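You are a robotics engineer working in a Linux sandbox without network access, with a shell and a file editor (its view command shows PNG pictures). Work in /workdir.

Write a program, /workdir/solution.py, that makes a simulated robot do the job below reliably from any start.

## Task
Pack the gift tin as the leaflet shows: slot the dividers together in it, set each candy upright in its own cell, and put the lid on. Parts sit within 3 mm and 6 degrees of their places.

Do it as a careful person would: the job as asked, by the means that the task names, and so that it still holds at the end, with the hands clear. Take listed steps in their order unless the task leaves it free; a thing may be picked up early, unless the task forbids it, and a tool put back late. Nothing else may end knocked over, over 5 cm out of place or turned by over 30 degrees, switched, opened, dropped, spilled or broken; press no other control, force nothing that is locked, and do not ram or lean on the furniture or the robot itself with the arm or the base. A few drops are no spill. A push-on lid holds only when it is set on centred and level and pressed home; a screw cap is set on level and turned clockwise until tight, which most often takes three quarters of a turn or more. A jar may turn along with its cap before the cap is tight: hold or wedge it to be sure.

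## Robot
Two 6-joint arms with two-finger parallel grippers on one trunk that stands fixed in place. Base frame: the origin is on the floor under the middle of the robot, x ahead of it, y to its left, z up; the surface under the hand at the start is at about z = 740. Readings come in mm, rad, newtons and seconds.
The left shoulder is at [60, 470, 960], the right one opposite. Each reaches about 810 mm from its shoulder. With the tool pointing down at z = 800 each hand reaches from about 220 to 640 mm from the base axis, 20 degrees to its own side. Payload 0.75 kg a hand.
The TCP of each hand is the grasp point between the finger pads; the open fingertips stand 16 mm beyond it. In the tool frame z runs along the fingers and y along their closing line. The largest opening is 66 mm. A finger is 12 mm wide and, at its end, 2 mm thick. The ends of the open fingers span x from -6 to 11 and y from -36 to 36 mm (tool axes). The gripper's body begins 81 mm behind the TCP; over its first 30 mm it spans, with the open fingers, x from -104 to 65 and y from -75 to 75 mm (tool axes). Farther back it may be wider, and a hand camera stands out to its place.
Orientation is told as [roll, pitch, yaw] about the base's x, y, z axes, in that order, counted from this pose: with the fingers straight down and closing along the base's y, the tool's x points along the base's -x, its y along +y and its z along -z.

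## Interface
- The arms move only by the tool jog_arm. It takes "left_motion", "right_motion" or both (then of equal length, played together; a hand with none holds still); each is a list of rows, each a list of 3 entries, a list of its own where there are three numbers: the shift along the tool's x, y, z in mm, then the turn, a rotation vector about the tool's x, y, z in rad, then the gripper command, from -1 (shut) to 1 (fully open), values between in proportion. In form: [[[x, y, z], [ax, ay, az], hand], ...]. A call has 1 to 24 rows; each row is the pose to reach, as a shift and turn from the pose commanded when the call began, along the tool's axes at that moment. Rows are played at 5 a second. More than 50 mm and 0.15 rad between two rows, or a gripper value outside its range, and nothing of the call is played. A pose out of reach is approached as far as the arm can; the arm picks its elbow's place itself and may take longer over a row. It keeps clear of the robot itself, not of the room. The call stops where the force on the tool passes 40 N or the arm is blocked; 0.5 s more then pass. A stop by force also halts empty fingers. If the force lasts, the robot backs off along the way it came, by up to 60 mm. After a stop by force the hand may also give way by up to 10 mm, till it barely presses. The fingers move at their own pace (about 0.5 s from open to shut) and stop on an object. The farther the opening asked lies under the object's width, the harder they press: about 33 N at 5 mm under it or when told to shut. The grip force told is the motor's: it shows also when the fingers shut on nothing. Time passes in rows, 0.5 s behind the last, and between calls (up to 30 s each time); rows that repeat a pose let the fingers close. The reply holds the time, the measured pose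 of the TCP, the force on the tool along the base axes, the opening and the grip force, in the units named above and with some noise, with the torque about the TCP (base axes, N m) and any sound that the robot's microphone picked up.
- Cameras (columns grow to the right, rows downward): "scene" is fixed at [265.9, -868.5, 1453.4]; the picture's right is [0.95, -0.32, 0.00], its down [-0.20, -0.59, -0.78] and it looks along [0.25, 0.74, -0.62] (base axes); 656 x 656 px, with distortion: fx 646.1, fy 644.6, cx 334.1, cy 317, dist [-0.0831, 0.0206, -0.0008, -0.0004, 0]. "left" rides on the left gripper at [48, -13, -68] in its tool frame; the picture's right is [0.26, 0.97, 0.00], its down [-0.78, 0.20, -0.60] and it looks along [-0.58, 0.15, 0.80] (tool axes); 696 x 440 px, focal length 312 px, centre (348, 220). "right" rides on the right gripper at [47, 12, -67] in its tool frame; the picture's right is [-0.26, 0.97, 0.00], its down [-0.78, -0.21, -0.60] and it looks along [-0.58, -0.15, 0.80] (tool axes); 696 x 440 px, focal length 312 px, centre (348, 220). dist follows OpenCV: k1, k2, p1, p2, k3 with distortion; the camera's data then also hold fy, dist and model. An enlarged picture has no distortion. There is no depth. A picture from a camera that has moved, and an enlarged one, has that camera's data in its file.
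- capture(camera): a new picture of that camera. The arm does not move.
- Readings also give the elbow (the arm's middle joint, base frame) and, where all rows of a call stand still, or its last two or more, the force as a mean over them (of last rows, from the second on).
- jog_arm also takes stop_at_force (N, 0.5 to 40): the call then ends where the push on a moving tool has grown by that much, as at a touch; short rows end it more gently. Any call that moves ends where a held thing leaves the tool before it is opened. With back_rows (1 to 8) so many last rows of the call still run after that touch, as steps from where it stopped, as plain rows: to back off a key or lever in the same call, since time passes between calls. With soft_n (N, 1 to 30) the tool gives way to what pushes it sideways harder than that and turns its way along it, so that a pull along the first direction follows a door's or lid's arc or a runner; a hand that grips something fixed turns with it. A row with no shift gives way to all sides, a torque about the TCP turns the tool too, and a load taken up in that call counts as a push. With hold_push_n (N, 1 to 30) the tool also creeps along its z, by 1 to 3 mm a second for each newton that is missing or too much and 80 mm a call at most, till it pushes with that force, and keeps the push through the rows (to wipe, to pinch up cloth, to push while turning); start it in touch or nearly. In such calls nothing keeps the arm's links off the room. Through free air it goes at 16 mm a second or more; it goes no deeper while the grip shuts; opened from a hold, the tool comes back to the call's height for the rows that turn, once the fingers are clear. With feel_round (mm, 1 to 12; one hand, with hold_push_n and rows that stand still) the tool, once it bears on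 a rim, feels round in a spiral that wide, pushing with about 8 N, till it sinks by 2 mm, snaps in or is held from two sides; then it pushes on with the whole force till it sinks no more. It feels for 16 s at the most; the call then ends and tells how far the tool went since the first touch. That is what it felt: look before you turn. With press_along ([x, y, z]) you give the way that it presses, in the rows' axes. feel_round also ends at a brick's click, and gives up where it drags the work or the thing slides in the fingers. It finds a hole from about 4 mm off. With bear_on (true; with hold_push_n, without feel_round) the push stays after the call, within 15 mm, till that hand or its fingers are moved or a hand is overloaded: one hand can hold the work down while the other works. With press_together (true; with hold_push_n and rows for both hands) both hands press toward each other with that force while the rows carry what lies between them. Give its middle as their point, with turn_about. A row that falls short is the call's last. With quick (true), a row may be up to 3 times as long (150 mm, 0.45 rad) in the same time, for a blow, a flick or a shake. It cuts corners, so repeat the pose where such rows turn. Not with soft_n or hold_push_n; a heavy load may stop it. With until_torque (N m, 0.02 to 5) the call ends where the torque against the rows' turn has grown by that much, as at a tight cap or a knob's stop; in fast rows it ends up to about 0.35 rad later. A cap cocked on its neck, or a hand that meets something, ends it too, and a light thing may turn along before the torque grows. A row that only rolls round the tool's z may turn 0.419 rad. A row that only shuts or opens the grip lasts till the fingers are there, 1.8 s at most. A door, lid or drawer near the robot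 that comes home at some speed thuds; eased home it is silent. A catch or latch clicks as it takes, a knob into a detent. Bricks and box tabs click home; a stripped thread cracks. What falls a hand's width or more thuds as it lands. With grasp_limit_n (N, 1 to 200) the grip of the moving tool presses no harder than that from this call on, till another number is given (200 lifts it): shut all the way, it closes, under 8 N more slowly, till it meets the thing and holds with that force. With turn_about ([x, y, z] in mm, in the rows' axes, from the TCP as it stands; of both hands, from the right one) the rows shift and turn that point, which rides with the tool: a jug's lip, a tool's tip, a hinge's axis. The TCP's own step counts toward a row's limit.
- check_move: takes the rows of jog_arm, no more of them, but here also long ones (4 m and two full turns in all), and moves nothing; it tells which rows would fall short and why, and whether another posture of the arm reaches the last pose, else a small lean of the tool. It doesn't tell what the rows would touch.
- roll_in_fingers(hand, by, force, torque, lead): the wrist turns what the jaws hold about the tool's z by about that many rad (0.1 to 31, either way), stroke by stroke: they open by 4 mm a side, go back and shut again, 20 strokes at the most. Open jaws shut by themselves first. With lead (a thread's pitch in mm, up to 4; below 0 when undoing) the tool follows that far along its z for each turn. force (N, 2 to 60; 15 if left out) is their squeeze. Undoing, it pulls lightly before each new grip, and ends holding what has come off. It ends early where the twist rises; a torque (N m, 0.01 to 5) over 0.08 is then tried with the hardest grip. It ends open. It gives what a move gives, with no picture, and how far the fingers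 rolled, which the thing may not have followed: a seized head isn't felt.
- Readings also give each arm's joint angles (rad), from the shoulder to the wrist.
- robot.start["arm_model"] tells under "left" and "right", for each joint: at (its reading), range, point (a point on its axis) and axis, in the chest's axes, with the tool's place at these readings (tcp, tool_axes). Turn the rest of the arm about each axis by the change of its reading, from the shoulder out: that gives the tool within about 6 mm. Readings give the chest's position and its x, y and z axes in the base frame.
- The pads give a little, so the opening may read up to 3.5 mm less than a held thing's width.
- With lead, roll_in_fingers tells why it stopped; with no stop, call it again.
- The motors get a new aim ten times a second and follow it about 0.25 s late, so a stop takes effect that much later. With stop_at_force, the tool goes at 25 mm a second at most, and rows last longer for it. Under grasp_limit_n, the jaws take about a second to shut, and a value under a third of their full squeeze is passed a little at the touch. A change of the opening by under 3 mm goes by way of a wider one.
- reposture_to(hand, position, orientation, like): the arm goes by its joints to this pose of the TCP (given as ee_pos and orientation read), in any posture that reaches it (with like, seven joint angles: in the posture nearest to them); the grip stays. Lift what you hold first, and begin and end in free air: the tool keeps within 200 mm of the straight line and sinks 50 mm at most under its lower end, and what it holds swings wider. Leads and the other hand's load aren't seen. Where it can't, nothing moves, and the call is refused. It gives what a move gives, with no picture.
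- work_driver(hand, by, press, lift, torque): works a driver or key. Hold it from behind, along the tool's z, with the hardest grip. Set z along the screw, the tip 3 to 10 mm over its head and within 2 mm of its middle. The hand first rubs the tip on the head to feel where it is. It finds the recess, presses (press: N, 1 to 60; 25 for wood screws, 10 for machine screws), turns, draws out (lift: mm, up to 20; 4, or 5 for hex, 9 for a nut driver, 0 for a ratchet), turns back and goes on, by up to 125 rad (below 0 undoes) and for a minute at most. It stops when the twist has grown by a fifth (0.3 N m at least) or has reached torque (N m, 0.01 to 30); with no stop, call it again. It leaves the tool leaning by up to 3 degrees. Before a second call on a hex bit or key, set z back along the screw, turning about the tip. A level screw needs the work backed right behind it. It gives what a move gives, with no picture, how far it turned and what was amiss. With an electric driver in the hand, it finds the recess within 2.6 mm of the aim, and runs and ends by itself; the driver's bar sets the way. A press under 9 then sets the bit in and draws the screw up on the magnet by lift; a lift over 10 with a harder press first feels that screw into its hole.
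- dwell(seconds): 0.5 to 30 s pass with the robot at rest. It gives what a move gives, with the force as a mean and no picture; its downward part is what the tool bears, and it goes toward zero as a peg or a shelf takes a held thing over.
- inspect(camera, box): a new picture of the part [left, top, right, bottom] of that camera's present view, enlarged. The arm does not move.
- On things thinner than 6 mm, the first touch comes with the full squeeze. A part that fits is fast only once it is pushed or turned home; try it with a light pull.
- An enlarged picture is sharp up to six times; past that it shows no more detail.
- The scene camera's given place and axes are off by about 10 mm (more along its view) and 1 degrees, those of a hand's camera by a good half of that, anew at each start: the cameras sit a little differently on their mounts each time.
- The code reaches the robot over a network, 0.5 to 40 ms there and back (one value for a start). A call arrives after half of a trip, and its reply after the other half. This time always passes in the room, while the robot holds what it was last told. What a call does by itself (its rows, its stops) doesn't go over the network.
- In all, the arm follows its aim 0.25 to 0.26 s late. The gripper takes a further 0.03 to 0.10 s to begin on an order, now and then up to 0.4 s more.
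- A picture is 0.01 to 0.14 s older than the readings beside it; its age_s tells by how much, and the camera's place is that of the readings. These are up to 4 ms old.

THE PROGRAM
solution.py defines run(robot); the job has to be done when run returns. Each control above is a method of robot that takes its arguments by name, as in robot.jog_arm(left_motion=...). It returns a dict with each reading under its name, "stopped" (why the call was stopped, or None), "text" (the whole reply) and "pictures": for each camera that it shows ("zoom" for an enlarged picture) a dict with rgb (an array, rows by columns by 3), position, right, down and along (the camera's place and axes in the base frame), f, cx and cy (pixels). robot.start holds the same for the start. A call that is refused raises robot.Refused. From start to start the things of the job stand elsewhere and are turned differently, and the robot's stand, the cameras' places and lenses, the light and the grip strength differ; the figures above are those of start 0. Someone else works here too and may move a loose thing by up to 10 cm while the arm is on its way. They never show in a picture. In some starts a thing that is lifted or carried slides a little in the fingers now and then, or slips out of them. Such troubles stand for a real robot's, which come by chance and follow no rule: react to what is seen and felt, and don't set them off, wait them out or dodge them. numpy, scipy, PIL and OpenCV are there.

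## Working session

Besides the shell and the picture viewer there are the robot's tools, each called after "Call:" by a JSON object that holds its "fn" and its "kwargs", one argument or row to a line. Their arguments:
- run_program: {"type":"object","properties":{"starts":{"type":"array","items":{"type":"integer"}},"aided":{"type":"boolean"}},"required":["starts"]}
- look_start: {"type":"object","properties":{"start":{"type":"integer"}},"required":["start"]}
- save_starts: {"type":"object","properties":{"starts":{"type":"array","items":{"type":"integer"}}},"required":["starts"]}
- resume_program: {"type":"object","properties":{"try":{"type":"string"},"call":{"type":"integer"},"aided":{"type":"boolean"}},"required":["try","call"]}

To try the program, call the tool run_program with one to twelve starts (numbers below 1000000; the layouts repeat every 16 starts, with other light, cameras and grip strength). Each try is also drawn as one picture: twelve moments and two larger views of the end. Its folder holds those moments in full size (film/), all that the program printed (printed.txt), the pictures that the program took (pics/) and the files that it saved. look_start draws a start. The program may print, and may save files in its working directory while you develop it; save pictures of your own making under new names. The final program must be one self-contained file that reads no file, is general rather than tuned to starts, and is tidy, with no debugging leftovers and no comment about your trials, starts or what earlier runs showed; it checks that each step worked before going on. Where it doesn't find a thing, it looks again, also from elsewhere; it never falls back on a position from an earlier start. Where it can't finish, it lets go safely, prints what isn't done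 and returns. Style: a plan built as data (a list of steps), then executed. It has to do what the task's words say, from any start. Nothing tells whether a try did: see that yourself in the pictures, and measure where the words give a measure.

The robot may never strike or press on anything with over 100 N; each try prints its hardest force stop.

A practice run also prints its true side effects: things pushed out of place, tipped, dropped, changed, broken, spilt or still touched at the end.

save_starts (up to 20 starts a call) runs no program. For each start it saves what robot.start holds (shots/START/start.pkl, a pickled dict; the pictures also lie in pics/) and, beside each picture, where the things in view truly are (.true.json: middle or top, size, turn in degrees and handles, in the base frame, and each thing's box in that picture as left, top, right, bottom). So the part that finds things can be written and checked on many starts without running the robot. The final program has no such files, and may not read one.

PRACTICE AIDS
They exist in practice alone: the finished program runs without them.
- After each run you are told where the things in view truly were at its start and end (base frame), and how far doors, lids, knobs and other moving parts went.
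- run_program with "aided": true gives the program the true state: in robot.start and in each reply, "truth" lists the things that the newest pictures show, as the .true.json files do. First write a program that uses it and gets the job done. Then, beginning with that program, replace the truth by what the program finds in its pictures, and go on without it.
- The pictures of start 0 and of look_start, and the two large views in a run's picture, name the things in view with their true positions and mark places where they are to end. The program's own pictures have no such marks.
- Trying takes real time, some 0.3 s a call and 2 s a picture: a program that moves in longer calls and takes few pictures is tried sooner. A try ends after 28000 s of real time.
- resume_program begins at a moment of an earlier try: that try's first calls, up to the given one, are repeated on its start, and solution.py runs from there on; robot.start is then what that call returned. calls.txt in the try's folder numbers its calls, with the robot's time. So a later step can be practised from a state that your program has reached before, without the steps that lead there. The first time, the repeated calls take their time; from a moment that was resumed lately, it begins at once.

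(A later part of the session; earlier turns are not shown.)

```bash
cd /workdir && ls && wc -l src/*.py && cat src/p1_geometry.py src/p2_arm.py
```

```text
__pycache__
build.py
clean.py
dbg.py
dev.py
dev_run.py
fits.py
kin0.py
lib0.py
notes.sh
pics
replay.py
runs
shots
solution.py
src
start0
sub.py
tmp
tools.py
vis0.py
  116 src/p1_geometry.py
  234 src/p2_arm.py
  241 src/p3_vision.py
  172 src/p4_parts.py
   78 src/p5_calibration.py
  140 src/p6_world.py
   93 src/p6z_planner.py
  324 src/p7_job.py
 1398 total
"""Pack the gift tin: slot the dividers, set the nine candies, press the lid on.

The joint readings of these arms are some degrees off, so each arm first calibrates itself from
pictures of the tin.  Every part is then measured again just before it is gripped, in the hand
and after it is set down.  Lengths are in mm and angles in rad; a pose is a 4 x 4 matrix.
"""
import copy
import functools
import itertools
import math
from dataclasses import dataclass, field

import cv2
import numpy as np
from numpy.linalg import inv, norm

DEG = math.pi / 180
TABLE = 740.0
HALF_TURN = np.diag([-1.0, -1.0, 1.0, 1.0])


class Trouble(Exception):
    """An action did not come out as planned."""


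# ---------------------------------------------------------------------------------- geometry

def rotv(vector):
    return cv2.Rodrigues(np.asarray(vector, float))[0]


def spin(axis, angle):
    """Rotation about one of the coordinate axes."""
    i, j = (axis + 1) % 3, (axis + 2) % 3
    R = np.eye(3)
    R[i, i] = R[j, j] = math.cos(angle)
    R[j, i] = math.sin(angle)
    R[i, j] = -R[j, i]
    return R


def frame(position=(0, 0, 0), rotation=None):
    T = np.eye(4)
    T[:3, 3] = position
    if rotation is not None:
        T[:3, :3] = rotation
    return T


def flat(x, y, z, yaw=0.0):
    return frame((x, y, z), spin(2, yaw))


def nudge(motion):
    """Pose from a shift and a rotation vector; twist is its inverse."""
    return frame(motion[:3], rotv(motion[3:]))


def twist(T):
    return np.r_[T[:3, 3], cv2.Rodrigues(T[:3, :3])[0].ravel()]


def gap(A, B):
    """Shift and turn that lead from B to A, along the base axes."""
    return twist(frame(A[:3, 3] - B[:3, 3], A[:3, :3] @ B[:3, :3].T))


def blend(A, B, share):
    step = gap(B, A) * share
    return frame(A[:3, 3] + step[:3], rotv(step[3:]) @ A[:3, :3])


def apply(T, points):
    return np.asarray(points, float) @ T[:3, :3].T + T[:3, 3]


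def unit(vectors):
    return vectors / (norm(vectors, axis=-1, keepdims=True) + 1e-12)


def yaw_of(T):
    return math.atan2(T[1, 0], T[0, 0])


def tilt_of(T):
    return math.acos(min(1.0, T[2, 2]))


def levelled(T, z=None):
    return flat(T[0, 3], T[1, 3], T[2, 3] if z is None else z, yaw_of(T))


def raised(T, height):
    return frame((0, 0, height)) @ T


def apart(A, B):
    """Horizontal distance of two poses."""
    return norm(A[:2, 3] - B[:2, 3])


def corners(xs, ys, zs):
    return np.array(list(itertools.product(xs, ys, zs)), float)


def pointing_down(yaw, lean=0.0, sway=0.0):
    """Tool axes: fingers down and leaning towards the heading yaw, the camera behind them."""
    return spin(2, yaw) @ spin(1, -lean) @ spin(0, sway) @ np.diag([-1.0, 1.0, -1.0])


def slopes(function, x, steps):
    """Value and Jacobian of a function by forward differences."""
    value = function(x)
    return value, np.column_stack([(function(x + d) - value) / d.sum() for d in np.diag(steps)])


# -------------------------------------------------------------------------------------- arms

UPPER_ARM, ELBOW_OFFSET, FOREARM, HAND = 300.0, 60.0, 300.0, 200.5
FLANGE = np.array([[0, 0, 1.0], [0, 1, 0], [-1, 0, 0]])
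JOINT_LOW = np.array([-2.9, -0.9, 0.42, -1.45, 0.1, -2.93])
JOINT_HIGH = np.array([2.9, 1.21, 2.75, 1.45, 2.1, 2.93])
FULL_OPENING = 66.0
TIP = 17.5      # how far the fingertips stand beyond the tool point

# Calibration: joint offsets, sag of shoulder and elbow, base shift, link lengths, camera mount.
CALIBRATION_SPREAD = np.r_[[2.5 * DEG] * 6, [0.5 * DEG] * 2, [4.0] * 3, [1.5] * 2,
                           [8.0] * 3, [0.7 * DEG] * 3]
POSE_STEPS = np.array([0.01] * 3 + [1e-4] * 3)

# Cross-sections of a finger: tool z, least and greatest x, inner and outer face from the pad.
FINGER = np.array([[TIP, -4.5, 5.7, 0, 2], [-10, -14.5, 11.5, 0, 14.2], [-35, -23.5, 17, 3, 22],
                   [-45, -30, 25, 4, 29], [-62, -30, 25, 4, 29]])


def finger_points(opening, sign, levels):
    x0, x1, y0, y1 = (np.interp(-levels, -FINGER[:, 0], FINGER[:, k]) for k in range(1, 5))
    return np.vstack([np.column_stack([x, sign * (opening / 2 + y), levels])
                      for x in (x0, (x0 + x1) / 2, x1) for y in (y0, y1)])


@functools.cache
def hand_points(opening):
    """Points on the fingers, the camera and the gripper's body, in the tool frame."""
    levels = np.r_[np.arange(TIP, -22, -2.5), -28, -35, -45, -62]
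    return np.vstack([finger_points(opening, 1, levels), finger_points(opening, -1, levels),
                      [(x, y, z) for x, z in ((40, -66), (58, -58), (72, -76)) for y in (-27, 0, 27)],
                      corners(np.linspace(-104, 65, 6), np.linspace(-75, 75, 5), (-81, -150))])


def forward(q, stretch=(0, 0)):
    """Tool pose relative to the shoulder."""
    R = spin(2, q[0]) @ spin(1, q[1])
    elbow = R @ (ELBOW_OFFSET, 0, UPPER_ARM + stretch[0])
    R = R @ spin(1, q[2] - math.pi / 2)
    wrist = elbow + R[:, 0] * (FOREARM + stretch[1])
    R = R @ spin(0, q[3]) @ spin(1, q[4]) @ spin(0, q[5]) @ FLANGE
    return frame(wrist + R[:, 2] * HAND, R)


def inverse(T, stretch=(0, 0)):
    """Joint angles, elbow up, for a tool pose relative to the shoulder; stretched if too far."""
    x, y, z = T[:3, 3] - HAND * T[:3, 2]
    upper, fore = math.hypot(ELBOW_OFFSET, UPPER_ARM + stretch[0]), FOREARM + stretch[1]
    crook = math.atan2(ELBOW_OFFSET, UPPER_ARM + stretch[0])
    span = min(max(math.sqrt(x * x + y * y + z * z), 50), upper + fore - 1e-6)
    waist = math.atan2(y, x)
    shoulder = (math.atan2(math.hypot(x, y), z) - crook
                - math.acos((upper ** 2 + span ** 2 - fore ** 2) / (2 * upper * span)))
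    elbow = crook + math.pi - math.acos((upper ** 2 + fore ** 2 - span ** 2) / (2 * upper * fore))
    M = (spin(2, waist) @ spin(1, shoulder + elbow - math.pi / 2)).T @ T[:3, :3] @ FLANGE.T
    return np.array([waist, shoulder, elbow, math.atan2(M[1, 0], -M[2, 0]),
                     math.acos(min(1.0, M[0, 0])), math.atan2(M[0, 1], M[0, 2])])


def deflection(q, calibration):
    """How far the joints truly stand from their readings."""
    elbow, wrist = math.sin(q[1] + 0.2), math.sin(q[1] + q[2])
    sag = calibration[6:8] * (elbow + 0.6 * wrist, wrist)
    return calibration[:6] + (0, sag[0], sag[1], 0, 0, 0)


def lag(q, sense):
    """How far the joints trail their command, by their weight and by friction in this sense."""
    reach = norm(apply(forward(q), (0, 0, -HAND))[:2]) / 100
    sag, friction = np.array([[0, -5.7 - 4 * reach, -5.5, 0, 0, 0], [2, 4 + 3 * reach, 4, 1.5, 1.5, 2]])
    return (sag + sense * friction) / 1000


class Arm:
    """One arm: its calibrated kinematics, its motions and its camera."""

    def __init__(self, robot, side):
        start = robot.start
        self.robot, self.side = robot, side
        shoulder = np.add(start['arm_model'][side]['point'][1], np.round(start['chest position']))
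        self.base = frame(shoulder)
        self.calibration = np.zeros(len(CALIBRATION_SPREAD))
        self.opening = FULL_OPENING
        self.read(start)
        self.command = forward(self.q)      # in the robot's own terms, relative to the shoulder
        self.mount = inv(self.base @ forward(self.q)) @ camera_pose(start['pictures'][side])

    def read(self, reply):
        roll, pitch, yaw = reply[self.side + '_orientation']
        axes = spin(2, yaw) @ spin(1, pitch) @ spin(0, roll) @ pointing_down(0)
        self.q = inverse(inv(self.base) @ frame(reply[self.side + '_ee_pos'], axes))
        self.width, self.push = reply[self.side + '_gripper_width'], reply[self.side + '_wrist_force'][2]

    # kinematics

    def tool_at(self, q, calibration=None):
        c = self.calibration if calibration is None else calibration
        return frame(c[8:11]) @ self.base @ forward(q + deflection(q, c), c[11:13])

    def camera_mount(self, calibration=None):
        return self.mount @ nudge((self.calibration if calibration is None else calibration)[13:])

    def camera_at(self, q, calibration=None):
        return self.tool_at(q, calibration) @ self.camera_mount(calibration)

    @property
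    def tool(self):
        return self.tool_at(self.q)

    def joints(self, T):
        """The readings at which the tool truly has this pose."""
        c = self.calibration
        q = true = inverse(frame(-c[8:11] - self.base[:3, 3]) @ T, c[11:13])
        for _ in range(2):
            q = true - deflection(q, c)
        return q

    def slack(self, T):
        """Distance of a pose from the nearest limit of the joints; below zero if out of reach."""
        q = self.joints(T)
        return min((q - JOINT_LOW).min(), (JOINT_HIGH - q).min())

    def bearing(self, point):
        return math.atan2(point[1] - self.base[1, 3], point[0] - self.base[0, 3])

    # motions

    def play(self, commands, **options):
        """Send commanded poses as rows, at the present opening."""
        poses = [self.command]
        for T in commands:
            last, step = poses[-1], gap(T, poses[-1])
            count = math.ceil(max(norm(step[:3]) / 48, norm(step[3:]) / 0.145, 0.5))
            poses += [blend(last, T, k / count) for k in range(1, count + 1)]
        grip = 2 * self.opening / FULL_OPENING - 1
        for k in range(0, len(poses) - 1, 24):
            steps = [twist(inv(poses[k]) @ T).tolist() for T in poses[k + 1:k + 25]]
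            rows = [[step[:3], step[3:], grip] for step in steps]
            reply = self.robot.jog_arm(**{self.side + '_motion': rows}, **options)
            self.read(reply)
            if reply['stopped'] or 'out of reach' in reply['text']:
                self.command = forward(self.q)
                raise Trouble(f'the {self.side} arm stopped: {reply["stopped"] or "out of reach"}')
        self.command = commands[-1]

    def anchor(self):
        """Replace the unknown command that holds the arm at the start by a known one."""
        position = (self.base @ forward(self.q))[:3, 3] + (0, 0, 15)
        self.read(self.robot.reposture_to(hand=self.side, position=position.tolist(), orientation=[0, 0, 0],
                                          like=list(self.robot.start[self.side + '_joint angles'])))
        self.command = inv(self.base) @ frame(position, pointing_down(0))

    def follow(self, path):
        """Go through joint positions, leading each joint by its lag."""
        sense, commands = np.zeros(6), []
        for last, q in zip([self.q] + path, path):
            sense = np.where(abs(q - last) > 0.0005, np.sign(q - last), sense)
            commands.append(forward(q + lag(q, sense)))
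        self.play(commands + commands[-1:])

    def through(self, poses, step=32.0):
        """Move the tool along straight lines from pose to pose, by at most step mm a row."""
        path = []
        for start, end in zip([self.tool] + poses, poses):
            way = gap(end, start)
            count = math.ceil(max(norm(way[:3]) / step, norm(way[3:]) / 0.13, 0.5))
            path += [self.joints(blend(start, end, k / count)) for k in range(1, count + 1)]
        self.follow([np.clip(q, JOINT_LOW, JOINT_HIGH) for q in path])

    def aim(self, T, tolerance):
        """Come down on a pose, each joint from the same side, till the axes are within tolerance."""
        target = T
        for _ in range(8):
            q = self.joints(target)
            above = self.joints(raised(target, 8)) + np.array([1, -1, 0, 1, 0, 1]) * 0.008
            self.follow([above, above, (above + q) / 2, q])
            error = gap(T, self.tool)
            SETTLE('aim', error)
            if norm(error[3:] * (0.6, 0.6, 1)) < tolerance and norm(error[:3]) < 4:
                return
            target = frame(target[:3, 3] + 0.6 * error[:3], rotv(0.6 * error[3:]) @ target[:3, :3])

    def shift(self, ways, **options):
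        """Shift the command by these vectors from where it is; turning it would unsettle the arm."""
        here = forward(self.q)[:3, 3]
        steps = [forward(self.joints(frame(way) @ self.tool))[:3, 3] - here for way in ways]
        self.play([frame(step) @ self.command for step in steps], **options)

    def glide(self, T, force=3.0):
        """Sink to a position in short stages, each of which makes up for the drift of the last.

        Tells whether the tool got there; if it meets something, it bears on it with about this force.
        """
        axes, pushes, shortfall = spin(2, self.bearing(T[:3, 3])), [], 0
        while shortfall < 1.5 * force and not (len(pushes) > 2 and self.push > np.median(pushes[:5]) + force):
            height, error = self.tool[2, 3], (T[:3, 3] - self.tool[:3, 3]) @ axes
            SETTLE('glide', gap(T, self.tool), self.push)
            if error[2] > -0.8:
                return True
            drop = np.clip(-0.3 * error[2], 1.5, 8)
            out, across = np.clip(0.6 * error[:2] * (abs(error[:2]) > 0.25), -2, 2)
            self.shift([axes @ (min(out, 0.3 * drop), across, -drop)] * 2)
            shortfall = max(0, shortfall + 0.7 * drop - (height - self.tool[2, 3]))
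            pushes.append(self.push)
        SETTLE('touch', gap(T, self.tool), self.push)
        return False

    def set_opening(self, opening, **options):
        self.opening = opening
        self.play([self.command] * 2, **options)

    # camera

    def sees(self, T, points):
        """Whether all these points lie within the picture when the tool has this pose."""
        local = apply(inv(T @ self.camera_mount()), points)
        return (abs(local[:, :2]) < local[:, 2:] * (1.0, 0.62)).all()

    def look(self, around=None):
        """Take a picture, enlarged round the given points if there are any."""
        camera = self.camera_at(self.q)
        if around is None:
            picture = self.robot.capture(camera=self.side)['pictures'][self.side]
        else:
            box = zoom_box(self.robot.start['pictures'][self.side], apply(inv(camera), around))
            picture = self.robot.inspect(camera=self.side, box=box)['pictures']['zoom']
        self.q = inverse(inv(self.base) @ camera_pose(picture) @ inv(self.mount))
        view = View(picture, self.camera_at(self.q), self.q)
        for sign, k in itertools.product((1, -1), range(len(FINGER) - 1)):
            levels = np.linspace(FINGER[k, 0], FINGER[k + 1, 0], 5)
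            view.hide(apply(self.tool, finger_points(self.width, sign, levels)), margin=1.5)
        return view
```

```bash
cd /workdir && cat src/p3_vision.py src/p4_parts.py
```

```text
# ------------------------------------------------------------------------------------ vision

def camera_pose(picture):
    u, _, vt = np.linalg.svd(np.column_stack([picture[k] for k in ('right', 'down', 'along')]))
    return frame(picture['position'], u @ vt)


def zoom_box(picture, points):
    """Part of a camera's view, of the same shape, that holds these points of its own frame."""
    size = np.array(picture['rgb'].shape[1::-1], float)
    pixels = picture['f'] * points[:, :2] / np.maximum(points[:, 2:], 1)
    pixels = np.clip(pixels + (picture['cx'], picture['cy']), 0, size)
    extent = size * np.clip((np.ptp(pixels, axis=0) / size).max(), 0.2, 1)
    low = np.clip((pixels.min(0) + pixels.max(0) - extent) / 2, 0, size - extent)
    return [int(v) for v in np.r_[low, low + extent]]


def redness(rgb):
    return (rgb[..., 0] - 2 * rgb[..., 1] + rgb[..., 2]) / (rgb.sum(-1) + 30)


def warmth(rgb):
    return (rgb[..., 0] - rgb[..., 1]) / (rgb.sum(-1) + 80)


def yellowness(rgb):
    return (rgb[..., 1] - rgb[..., 2]) / (rgb.sum(-1) + 30)


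def darkness(rgb):
    return -np.log(rgb.sum(-1) + 40)


def ramp(values, low, high):
    """-1 at low, 1 at high."""
    return np.clip(2 * (values - low) / (high - low) - 1, -1, 1)


class View:
    """A picture, the true pose of its camera and a mask of what is not hidden in it."""

    def __init__(self, picture, pose, joints):
        self.rgb = picture['rgb'].astype(np.float32)
        self.pose, self.joints, self.f = pose, joints, float(picture['f'])
        self.centre = np.array([picture['cx'], picture['cy']]) - 0.5
        self.clear = np.pad(np.ones(np.subtract(self.rgb.shape[:2], 4), np.uint8), 2)

    def depth(self, points):
        return (points - self.pose[:3, 3]) @ self.pose[:3, 2]

    def pixels(self, points):
        local = (points - self.pose[:3, 3]) @ self.pose[:3, :3]
        return self.centre + self.f * local[..., :2] / np.maximum(local[..., 2:], 1)

    def colour(self, pixels):
        return cv2.remap(self.rgb, pixels.astype(np.float32), None, cv2.INTER_LINEAR,
                         borderMode=cv2.BORDER_REPLICATE)

    def shows(self, pixels):
        return cv2.remap(self.clear, pixels.astype(np.float32), None, cv2.INTER_NEAREST) > 0

    def hide(self, points, margin):
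        """Mask out the convex body that these points span."""
        points = points[self.depth(points) > 3]
        if len(points) > 2:
            pad = margin * self.f / self.depth(points).max()
            pixels = self.pixels(points)[:, None] + pad * corners((-1, 1), (-1, 1), [0])[:, :2]
            hull = cv2.convexHull(np.clip(pixels, -2e4, 2e4).reshape(-1, 2).astype(np.int32))
            cv2.fillConvexPoly(self.clear, hull, 0)

    def unmasked(self):
        view = copy.copy(self)
        view.clear = np.pad(np.ones(np.subtract(self.rgb.shape[:2], 4), np.uint8), 2)
        return view

    def without(self, parts):
        """The same view with these parts masked out."""
        view = copy.copy(self)
        view.clear = self.clear.copy()
        for part in parts:
            view.hide(apply(part.pose, part.hull()), margin=1.5 if part.packed else 6)
        return view

    def from_above(self, area, z, pitch):
        """The level plane at height z as a map (rows along y), and where it is in sight."""
        x, y = np.meshgrid(*(np.arange(low, high, pitch) for low, high in area))
        pixels = self.pixels(np.dstack([x, y, np.full_like(x, z, float)]))
        return self.colour(pixels), self.shows(pixels)


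def search(views, pattern, area, yaws, pitch):
    """Best pose of a pattern on an area of the table, and its score from -1 to 1.

    A pattern is a list of (height, feature, points, weight): at that height the feature,
    a function of the colour, is expected at these points.
    """
    half = math.ceil(max(norm(points, axis=1).max() for _, _, points, _ in pattern) / pitch)
    wide = [(low - half * pitch, high + half * pitch) for low, high in area]
    maps = {}
    for z, feature in {layer[:2] for layer in pattern}:
        planes = [view.from_above(wide, z, pitch) for view in views]
        total = sum(feature(rgb) * seen for rgb, seen in planes)
        count = sum(seen for _, seen in planes)
        mean = np.where(count > 0, total / np.maximum(count, 1), total.sum() / max(1, count.sum()))
        maps[z, feature] = cv2.GaussianBlur(mean.astype(np.float32), (0, 0), 0.7)
    found = []
    for yaw in yaws:
        kernels = {key: np.zeros((2 * half + 1,) * 2, np.float32) for key in maps}
        for z, feature, points, weight in pattern:
            cells = np.round(points @ spin(2, yaw)[:2, :2].T / pitch).astype(int) + half
            np.add.at(kernels[z, feature], (cells[:, 1], cells[:, 0]), weight / len(cells))
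        score = sum(cv2.matchTemplate(maps[key], kernels[key], cv2.TM_CCORR) for key in maps)
        _, top, _, (i, j) = cv2.minMaxLoc(score)
        found.append((top, area[0][0] + i * pitch, area[1][0] + j * pitch, yaw))
    top, x, y, yaw = max(found)
    return flat(x, y, TABLE, yaw), top / sum(abs(weight) for *_, weight in pattern)


def seek(view, pixels, normals, spans, feature, contrast):
    """Offset along each normal, within its span, at which the feature falls, and whether it does."""
    reach = math.ceil(spans.max())
    t = np.arange(-reach - 3, reach + 3.01, 0.5)
    path = pixels[:, None] + t[None, :, None] * normals[:, None]
    beside = normals[:, None, ::-1] * (1, -1)
    profile = sum(view.colour(path + k * beside) for k in (-1, 0, 1)) / 3
    values, rows = feature(profile), np.arange(len(pixels))
    away = abs(t[6:-6]) / spans[:, None]
    fall = (values[:, 3:-9] - values[:, 9:-3]) * (away <= 1)
    pick = (np.minimum(fall, 3 * contrast) * (1 - 0.5 * away ** 2) + 0.05 * fall).argmax(1)
    window = rows[:, None], pick[:, None] + np.arange(1, 12)
    found = (fall[rows, pick] > contrast) & view.shows(path)[window].all(1)
    near = profile[window]
    level = np.einsum('nkc,nc->nk', near, near[:, 2] - near[:, 8])
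    slope = level[:, :-2] - level[:, 2:]
    peak = slope[:, 1:-1].argmax(1) + 1
    a, b, c = (slope[rows, peak + k] for k in (-1, 0, 1))
    fine = np.clip(0.5 * (a - c) / np.minimum(a - 2 * b + c, -1e-6), -1, 1)
    return t[6:-6][pick] + 0.5 * (peak - 4 + fine), found


def strokes(segments, spacing=4.0):
    """Points, tangents and outward directions along (start, end, outward) segments."""
    rows = []
    for start, end, outward in segments:
        along = np.subtract(end, start)
        for share in np.linspace(0, 1, max(3, int(norm(along) / spacing))):
            rows.append((start + share * along, unit(along), outward))
    return np.array(rows, float).transpose(1, 0, 2)


@dataclass
class Fit:
    pose: np.ndarray
    information: np.ndarray     # about shifts and turns along the pose's own axes
    matched: int                # points of the outline that lie on an edge in the picture
    share: float                # ... as a share of those in sight


def fit(views, guess, outline, spread, reaches):
    """Move a body until its outline lies on the edges in the pictures.

    outline(view, pose) gives points, tangents and outward directions in the body's frame, the
    feature that falls across them and its least step.  spread is the uncertainty of the guess;
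    reaches tell how far, in mm, edges are sought in each round.
    """
    pose, prior = guess, np.diag(1 / np.square(spread))
    for reach in reaches:
        marks = []
        for view in views:
            (points, tangents, outward), feature, contrast = outline(view, pose)
            if len(points) == 0:
                return Fit(pose, np.zeros((6, 6)), 0, 0)
            pixels = view.pixels(apply(pose, points))
            normals = unit(view.pixels(apply(pose, points + tangents)) - pixels)[:, ::-1] * (1, -1)
            side = ((view.pixels(apply(pose, points + outward)) - pixels) * normals).sum(1)
            normals *= np.sign(side)[:, None]
            shown = view.shows(pixels[None])[0]
            spans = np.clip(reach * view.f / np.maximum(view.depth(apply(pose, points)), 1), 2, 60)
            offsets, found = seek(view, pixels, normals, spans, feature, contrast)
            marks.append((view, points, pixels + offsets[:, None] * normals, normals, found, shown, spans / 4))
        found, in_sight, slack = (np.concatenate([m[k] for m in marks]) for k in (4, 5, 6))

        def misses(motion):
            moved = pose @ nudge(motion)
            return np.concatenate([((view.pixels(apply(moved, points)) - edges) * normals).sum(1)
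                                   for view, points, edges, normals, *_ in marks])

        for _ in range(4):
            miss, J = slopes(misses, np.zeros(6), POSE_STEPS)
            weights = found / (1 + (miss / slack) ** 2) ** 2 / (4 * slack) ** 2
            information = J.T @ (J * weights[:, None])
            pull = J.T @ (weights * miss) + prior @ twist(inv(guess) @ pose)
            pose = pose @ nudge(-np.linalg.solve(information + prior, pull))
    matched = int((found & (abs(miss) < 2 * slack)).sum())
    return Fit(pose, information, matched, matched / max(1, in_sight.sum()))


def likeliest(views, poses, shifts, outline, count=1):
    """Those of the shifted poses at which the outline best parts its inside from its outside."""
    scores = np.zeros((len(poses), len(shifts)))
    for (k, pose), view in itertools.product(enumerate(poses), views):
        (points, _, outward), feature, contrast = outline(view, pose)
        if len(points):
            inner, outer = (view.pixels(apply(pose, shifts[:, None] + points + side * outward))
                            for side in (-1.2, 1.2))
            step = feature(view.colour(inner)) - feature(view.colour(outer))
            scores[k] += (np.clip(step / contrast, -3, 3) * view.shows(inner) * view.shows(outer)).sum(1)
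    ranking = np.argsort(-scores.ravel())[:count]
    return [poses[k // len(shifts)] @ frame(shifts[k % len(shifts)]) for k in ranking]


def best(fits):
    return max(fits, key=lambda result: result.matched)


def spread_of(shift, height, tilt, turn):
    return np.array([shift, shift, height, tilt * DEG, tilt * DEG, turn * DEG])


def around(T, reach):
    return [(T[k, 3] - reach, T[k, 3] + reach) for k in (0, 1)]


def ring(half_x, half_y):
    """Points round a rectangle."""
    t = np.linspace(-1, 1, 60)
    return np.vstack([np.column_stack(np.broadcast_arrays(*pair)) for s in (-1, 1)
                      for pair in ((t * half_x, s * half_y), (s * half_x, t * half_y))])


def walls():
    """For each side of a rectangular body: its axis, and a function for an edge along it."""
    for axis, sign in itertools.product((0, 1), (1, -1)):
        def edge(offset, z, half_length, outward, axis=axis, sign=sign):
            order = [axis, 1 - axis, 2]
            return (np.array([sign * offset, -half_length, z])[order],
                    np.array([sign * offset, half_length, z])[order],
                    np.array([sign * outward, 0, 0])[order])
        yield axis, sign, edge


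# ------------------------------------------------------------------------- shapes of the parts

# Each part's frame lies in the middle of its underside, with x along its length.
TIN, TIN_HEIGHT, TIN_WALL, TIN_FLOOR, GUIDE_HEIGHT = (91.0, 83.0), 42.0, 3.0, 3.0, 19.5
LID, LID_HEIGHT, LID_WINDOW, KNOB_TOP = (94.0, 86.0), 14.0, (82.0, 74.0), 38.0
CELL = (176 / 3, 160 / 3)
DIVIDER_LENGTH, DIVIDER_HEIGHT = {'long divider': 174.0, 'short divider': 158.0}, 20.0
RACK, RACK_HEIGHT, RACK_FLOOR = (95.0, 75.0), 14.0, 6.0
RACK_SLOTS = [('long divider', -60), ('short divider', -20), ('long divider', 20), ('short divider', 60)]
TRAY, TRAY_HEIGHT, TRAY_FLOOR = 117.5, 9.0, 4.0
CANDIES = {'praline': 4, 'chocolate': 2, 'divinity': 2, 'truffle': 1}
CANDY_RADIUS, CANDY_HEIGHT, CUP_HEIGHT, CUP_MOUTH = 17.5, 29.5, 18.0, 16.0
PECAN, TRUFFLE = ((12.7, 7.8, 4.1), 1.84), ((15.2, 15.2, 14.0), 2)     # half axes, roundness
LEAFLET_LEAN = 27 * DEG
WORK_AREA = ((230, 800), (-600, 500))


def is_red(rgb):
    return ramp(redness(rgb), 0.04, 0.16)


def is_pale(rgb):
    return ramp(yellowness(rgb), 0.12, 0.0)


def is_golden(rgb):
    return ramp(yellowness(rgb), 0.0, 0.25)


def divider_pattern(kind, y=0):
    sign, half = 1 if kind == 'short divider' else -1, DIVIDER_LENGTH[kind] / 2 - 2
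    along, beyond = np.linspace(-half, half, 170), np.r_[-half - 12:-half - 3, half + 4:half + 13]
    z = TABLE + RACK_FLOOR + DIVIDER_HEIGHT
    return [(z, is_golden, corners(along, (y - 0.6, y + 0.6), [0])[:, :2], sign),
            (z, is_golden, corners(along, (y - 4, y + 4), [0])[:, :2], -0.9 * sign),
            (z, is_golden, corners(beyond, [y], [0])[:, :2], -0.1 * sign)]


TIN_PATTERN = [(TABLE + 8, is_red, ring(89.5, 81.5), 1), (TABLE + 37, is_red, ring(89.5, 81.5), 1),
               (TABLE + 23, is_pale, np.vstack([ring(15, 15), ring(35, 30)]), 0.7)]
LID_PATTERN = [(TABLE + LID_HEIGHT, is_red, ring(88, 80), 1),
               (TABLE + LID_HEIGHT, is_red, np.vstack([ring(72, 64), ring(112, 104)]), -1)]
RACK_PATTERN = [layer for kind, y in RACK_SLOTS for layer in divider_pattern(kind, y)]
TRAY_PATTERN = [(TABLE + 7, is_pale, ring(113, 113), 1), (TABLE + 7, is_pale, ring(126, 126), -1)]
LEAFLET_PATTERN = [(TABLE, is_pale, corners((6, 14), np.arange(-200, 201, 4), [0])[:, :2], 1),
                   (TABLE, is_pale, corners((-6, -14), np.arange(-200, 201, 4), [0])[:, :2], -1)]
FURNITURE = [(LID_PATTERN, WORK_AREA, range(0, 180, 4), 4), (TRAY_PATTERN, WORK_AREA, range(0, 90, 3), 4),
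             (RACK_PATTERN, WORK_AREA, range(0, 360, 3), 3),
             (LEAFLET_PATTERN, ((600, 850), (-400, 300)), range(-20, 21, 2), 4)]


def tin_outline(view, pose):
    """Edges where the red walls meet the table, the white floor or what lies behind them."""
    eye, segments = (inv(pose) @ view.pose)[:3, 3], []
    for axis, sign, edge in walls():
        outer, length = TIN[axis], TIN[1 - axis] - 10
        inner = outer - TIN_WALL
        if sign * eye[axis] < inner - 3:
            segments += [edge(outer, TIN_HEIGHT, length, 1), edge(inner - 0.3, TIN_FLOOR + 1, length, -1)]
        elif sign * eye[axis] > outer + 3:
            segments += [edge(inner, TIN_HEIGHT, length, -1)]
    marks = strokes(segments)
    at_rim = marks[0] + (eye - marks[0]) * (TIN_HEIGHT - marks[0, :, 2:]) / (eye[2] - marks[0, :, 2:])
    open_to_view = (marks[0, :, 2] > TIN_HEIGHT / 2) | (abs(at_rim[:, :2]) < np.subtract(TIN, 4)).all(1)
    return marks[:, open_to_view], redness, 0.05


def fit_fingers(view, tool, width):
    """Where the tool is in its own camera's picture, from the edges of the dark fingers."""
    edges = [((6.1, 3.0, TIP - 2.3), (11.5, 14.2, TIP - 28.6), (1, 0.3, 0)),
             ((3.7, 0.05, TIP), (-2.6, 0, TIP - 0.2), (0, -1, 0.3)),
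             ((-5.3, 0.3, TIP - 3.4), (-23.5, 5.4, TIP - 53.6), (-1, -1, 0))]
    shift = np.array([[0, width / 2, 0], [0, width / 2, 0], [0, 0, 0]])
    marks = strokes([(edge + shift) * (1, sign, 1) for edge in edges for sign in (1, -1)], 1.5)
    view = view.unmasked()

    def outline(*_):
        return marks, darkness, 0.4

    guesses = likeliest([view], [tool], corners(*[np.arange(-20, 21, 2.0)] * 3), outline, 3)
    return best(fit([view], guess, outline, spread_of(6, 6, 1, 1), (3, 2, 1, 0.6)) for guess in guesses)


def lid_outline(view, pose):
    """Edges of the red frame: round the outside, and along the window."""
    eye, segments = (inv(pose) @ view.pose)[:3, 3], []
    for axis, sign, edge in walls():
        near = sign * eye[axis] > LID[axis]
        segments += [edge(LID[axis], 0 if near else LID_HEIGHT - 1.5, LID[1 - axis] - 12, 1),
                     edge(LID_WINDOW[axis], LID_HEIGHT, LID_WINDOW[1 - axis] - 5, -1)]
    return strokes(segments), redness, 0.06


def divider_outline(kind):
    """The top edge of a divider, which is brighter and whiter or more golden than all round it."""
    half, sign = DIVIDER_LENGTH[kind] / 2, 1 if kind == 'short divider' else -1
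    sides = [((8 - half, y, DIVIDER_HEIGHT), (half - 8, y, DIVIDER_HEIGHT), (0, y, 0)) for y in (1, -1)]
    ends = [((x * half, -0.3, DIVIDER_HEIGHT), (x * half, 0.3, DIVIDER_HEIGHT), (x, 0, 0)) for x in (1, -1)]
    marks = np.concatenate([strokes(sides), strokes(ends, 0.1)], 1)

    def feature(rgb):
        return np.log(rgb[..., 1] + 20) + 3 * sign * (yellowness(rgb) - np.minimum(redness(rgb), 0.05))

    return lambda *_: (marks, feature, 0.08)


def fit_divider(views, guess, kind, reach, height):
    """A divider within reach mm of the guess, whose height is known to that many mm."""
    steps, outline = np.arange(-reach, reach + 0.1), divider_outline(kind)
    turns = [guess @ flat(0, 0, 0, yaw * DEG) for yaw in np.arange(-reach, reach + 0.1) / 2]
    rough = likeliest(views, turns, corners(steps, steps, [0]), outline)
    return fit(views, rough[0], outline, spread_of(3, height, 0.1, 2), (3, 2, 1.2, 0.8))


def candy_outline(kind):
    """Silhouette of the pecan on a candy, or of as much of the truffle as its cup shows."""
    axes, power = TRUFFLE if kind == 'truffle' else PECAN
    middle = np.array([0, 0, CANDY_HEIGHT - axes[2]])
    feature, contrast = {'truffle': (redness, 0.12), 'chocolate': (warmth, 0.03)}.get(kind, (redness, 0.035))

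    def outline(view, pose):
        eye = (inv(pose) @ view.pose)[:3, 3]
        sight = unit(eye - middle)
        across, angles = unit(np.cross(sight, (1, 0.01, 0))), np.arange(0, 360, 6)[:, None] * DEG
        normals = np.cos(angles) * across + np.sin(angles) * np.cross(sight, across)
        spokes = normals * axes / norm(normals * axes, power, axis=1, keepdims=True)
        points = middle + axes * np.sign(spokes) * abs(spokes) ** (power - 1)
        at_rim = points + (eye - points) * (CUP_HEIGHT - points[:, 2:]) / (eye[2] - points[:, 2:])
        beyond = norm(at_rim[:, :2], axis=1) / CUP_MOUTH
        hidden = (points[:, 2] < CUP_HEIGHT) & (beyond > 1)
        at_rim[:, :2] /= beyond[:, None]
        points[hidden] = at_rim[hidden]
        return np.array([points, np.cross(sight, normals), normals]), feature, contrast
    return outline


def candy_kind(view, pose):
    """The sort of a candy, by the colour of its top and of the dome on both sides of it."""
    top, dome = (view.pixels(apply(pose, spots))[None] for spots in
                 (corners((-6, -3, 0, 3, 6), (-3, 3), [28]), corners((-6, -3, 0, 3, 6), (-11, 11), [22])))
    hidden = ~view.shows(dome)[0]
    top, dome = np.median(view.colour(top)[0], 0), view.colour(dome)[0]
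    if redness(top) > 0.33:
        return 'truffle'
    dome = dome if hidden.all() else dome[~hidden]
    dim, bright = np.percentile(dome.sum(1), (25, 75)) / top.sum()
    if dim < 0.85 and bright < 1.5:
        return 'chocolate'
    return 'praline' if np.median(yellowness(dome[dome.sum(1) >= np.median(dome.sum(1))])) > 0.1 else 'divinity'


def fit_candy(views, guess, kind, reach, turn):
    """A candy that stands within reach mm and turn degrees of the guess."""
    steps, outline = np.arange(-reach, reach + 0.1, 1.5), candy_outline(kind)
    turns = [0] if kind == 'truffle' else np.arange(-turn, turn + 1, 15) * DEG
    rough = likeliest(views, [guess @ flat(0, 0, 0, yaw) for yaw in turns], corners(steps, steps, [0]), outline)
    return fit(views, rough[0], outline, spread_of(3, 0.1, 0.1, 15), (2.5, 1.5, 1))


def red_spots(view, area):
    """Places of red or pecan-brown spots, the size of a candy's top."""
    pitch = 1.5
    area = [(low - 30, high + 30) for low, high in area]
    rgb, seen = view.from_above(area, TABLE + 27, pitch)
    red = np.minimum(redness(rgb), 0.25)
    core = cv2.GaussianBlur(red, (0, 0), 3.5 / pitch)
    halo = cv2.circle(np.zeros((33, 33), np.uint8), (16, 16), 15, 1, 2)
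    contrast = (core - cv2.dilate(core * seen, halo)) * cv2.erode(seen.astype(np.uint8), np.ones((15, 15)))
    peaks = (contrast > 0.045) & (contrast == cv2.dilate(contrast, np.ones((21, 21))))
    return [(area[0][0] + i * pitch, area[1][0] + j * pitch) for j, i in np.argwhere(peaks)]
```

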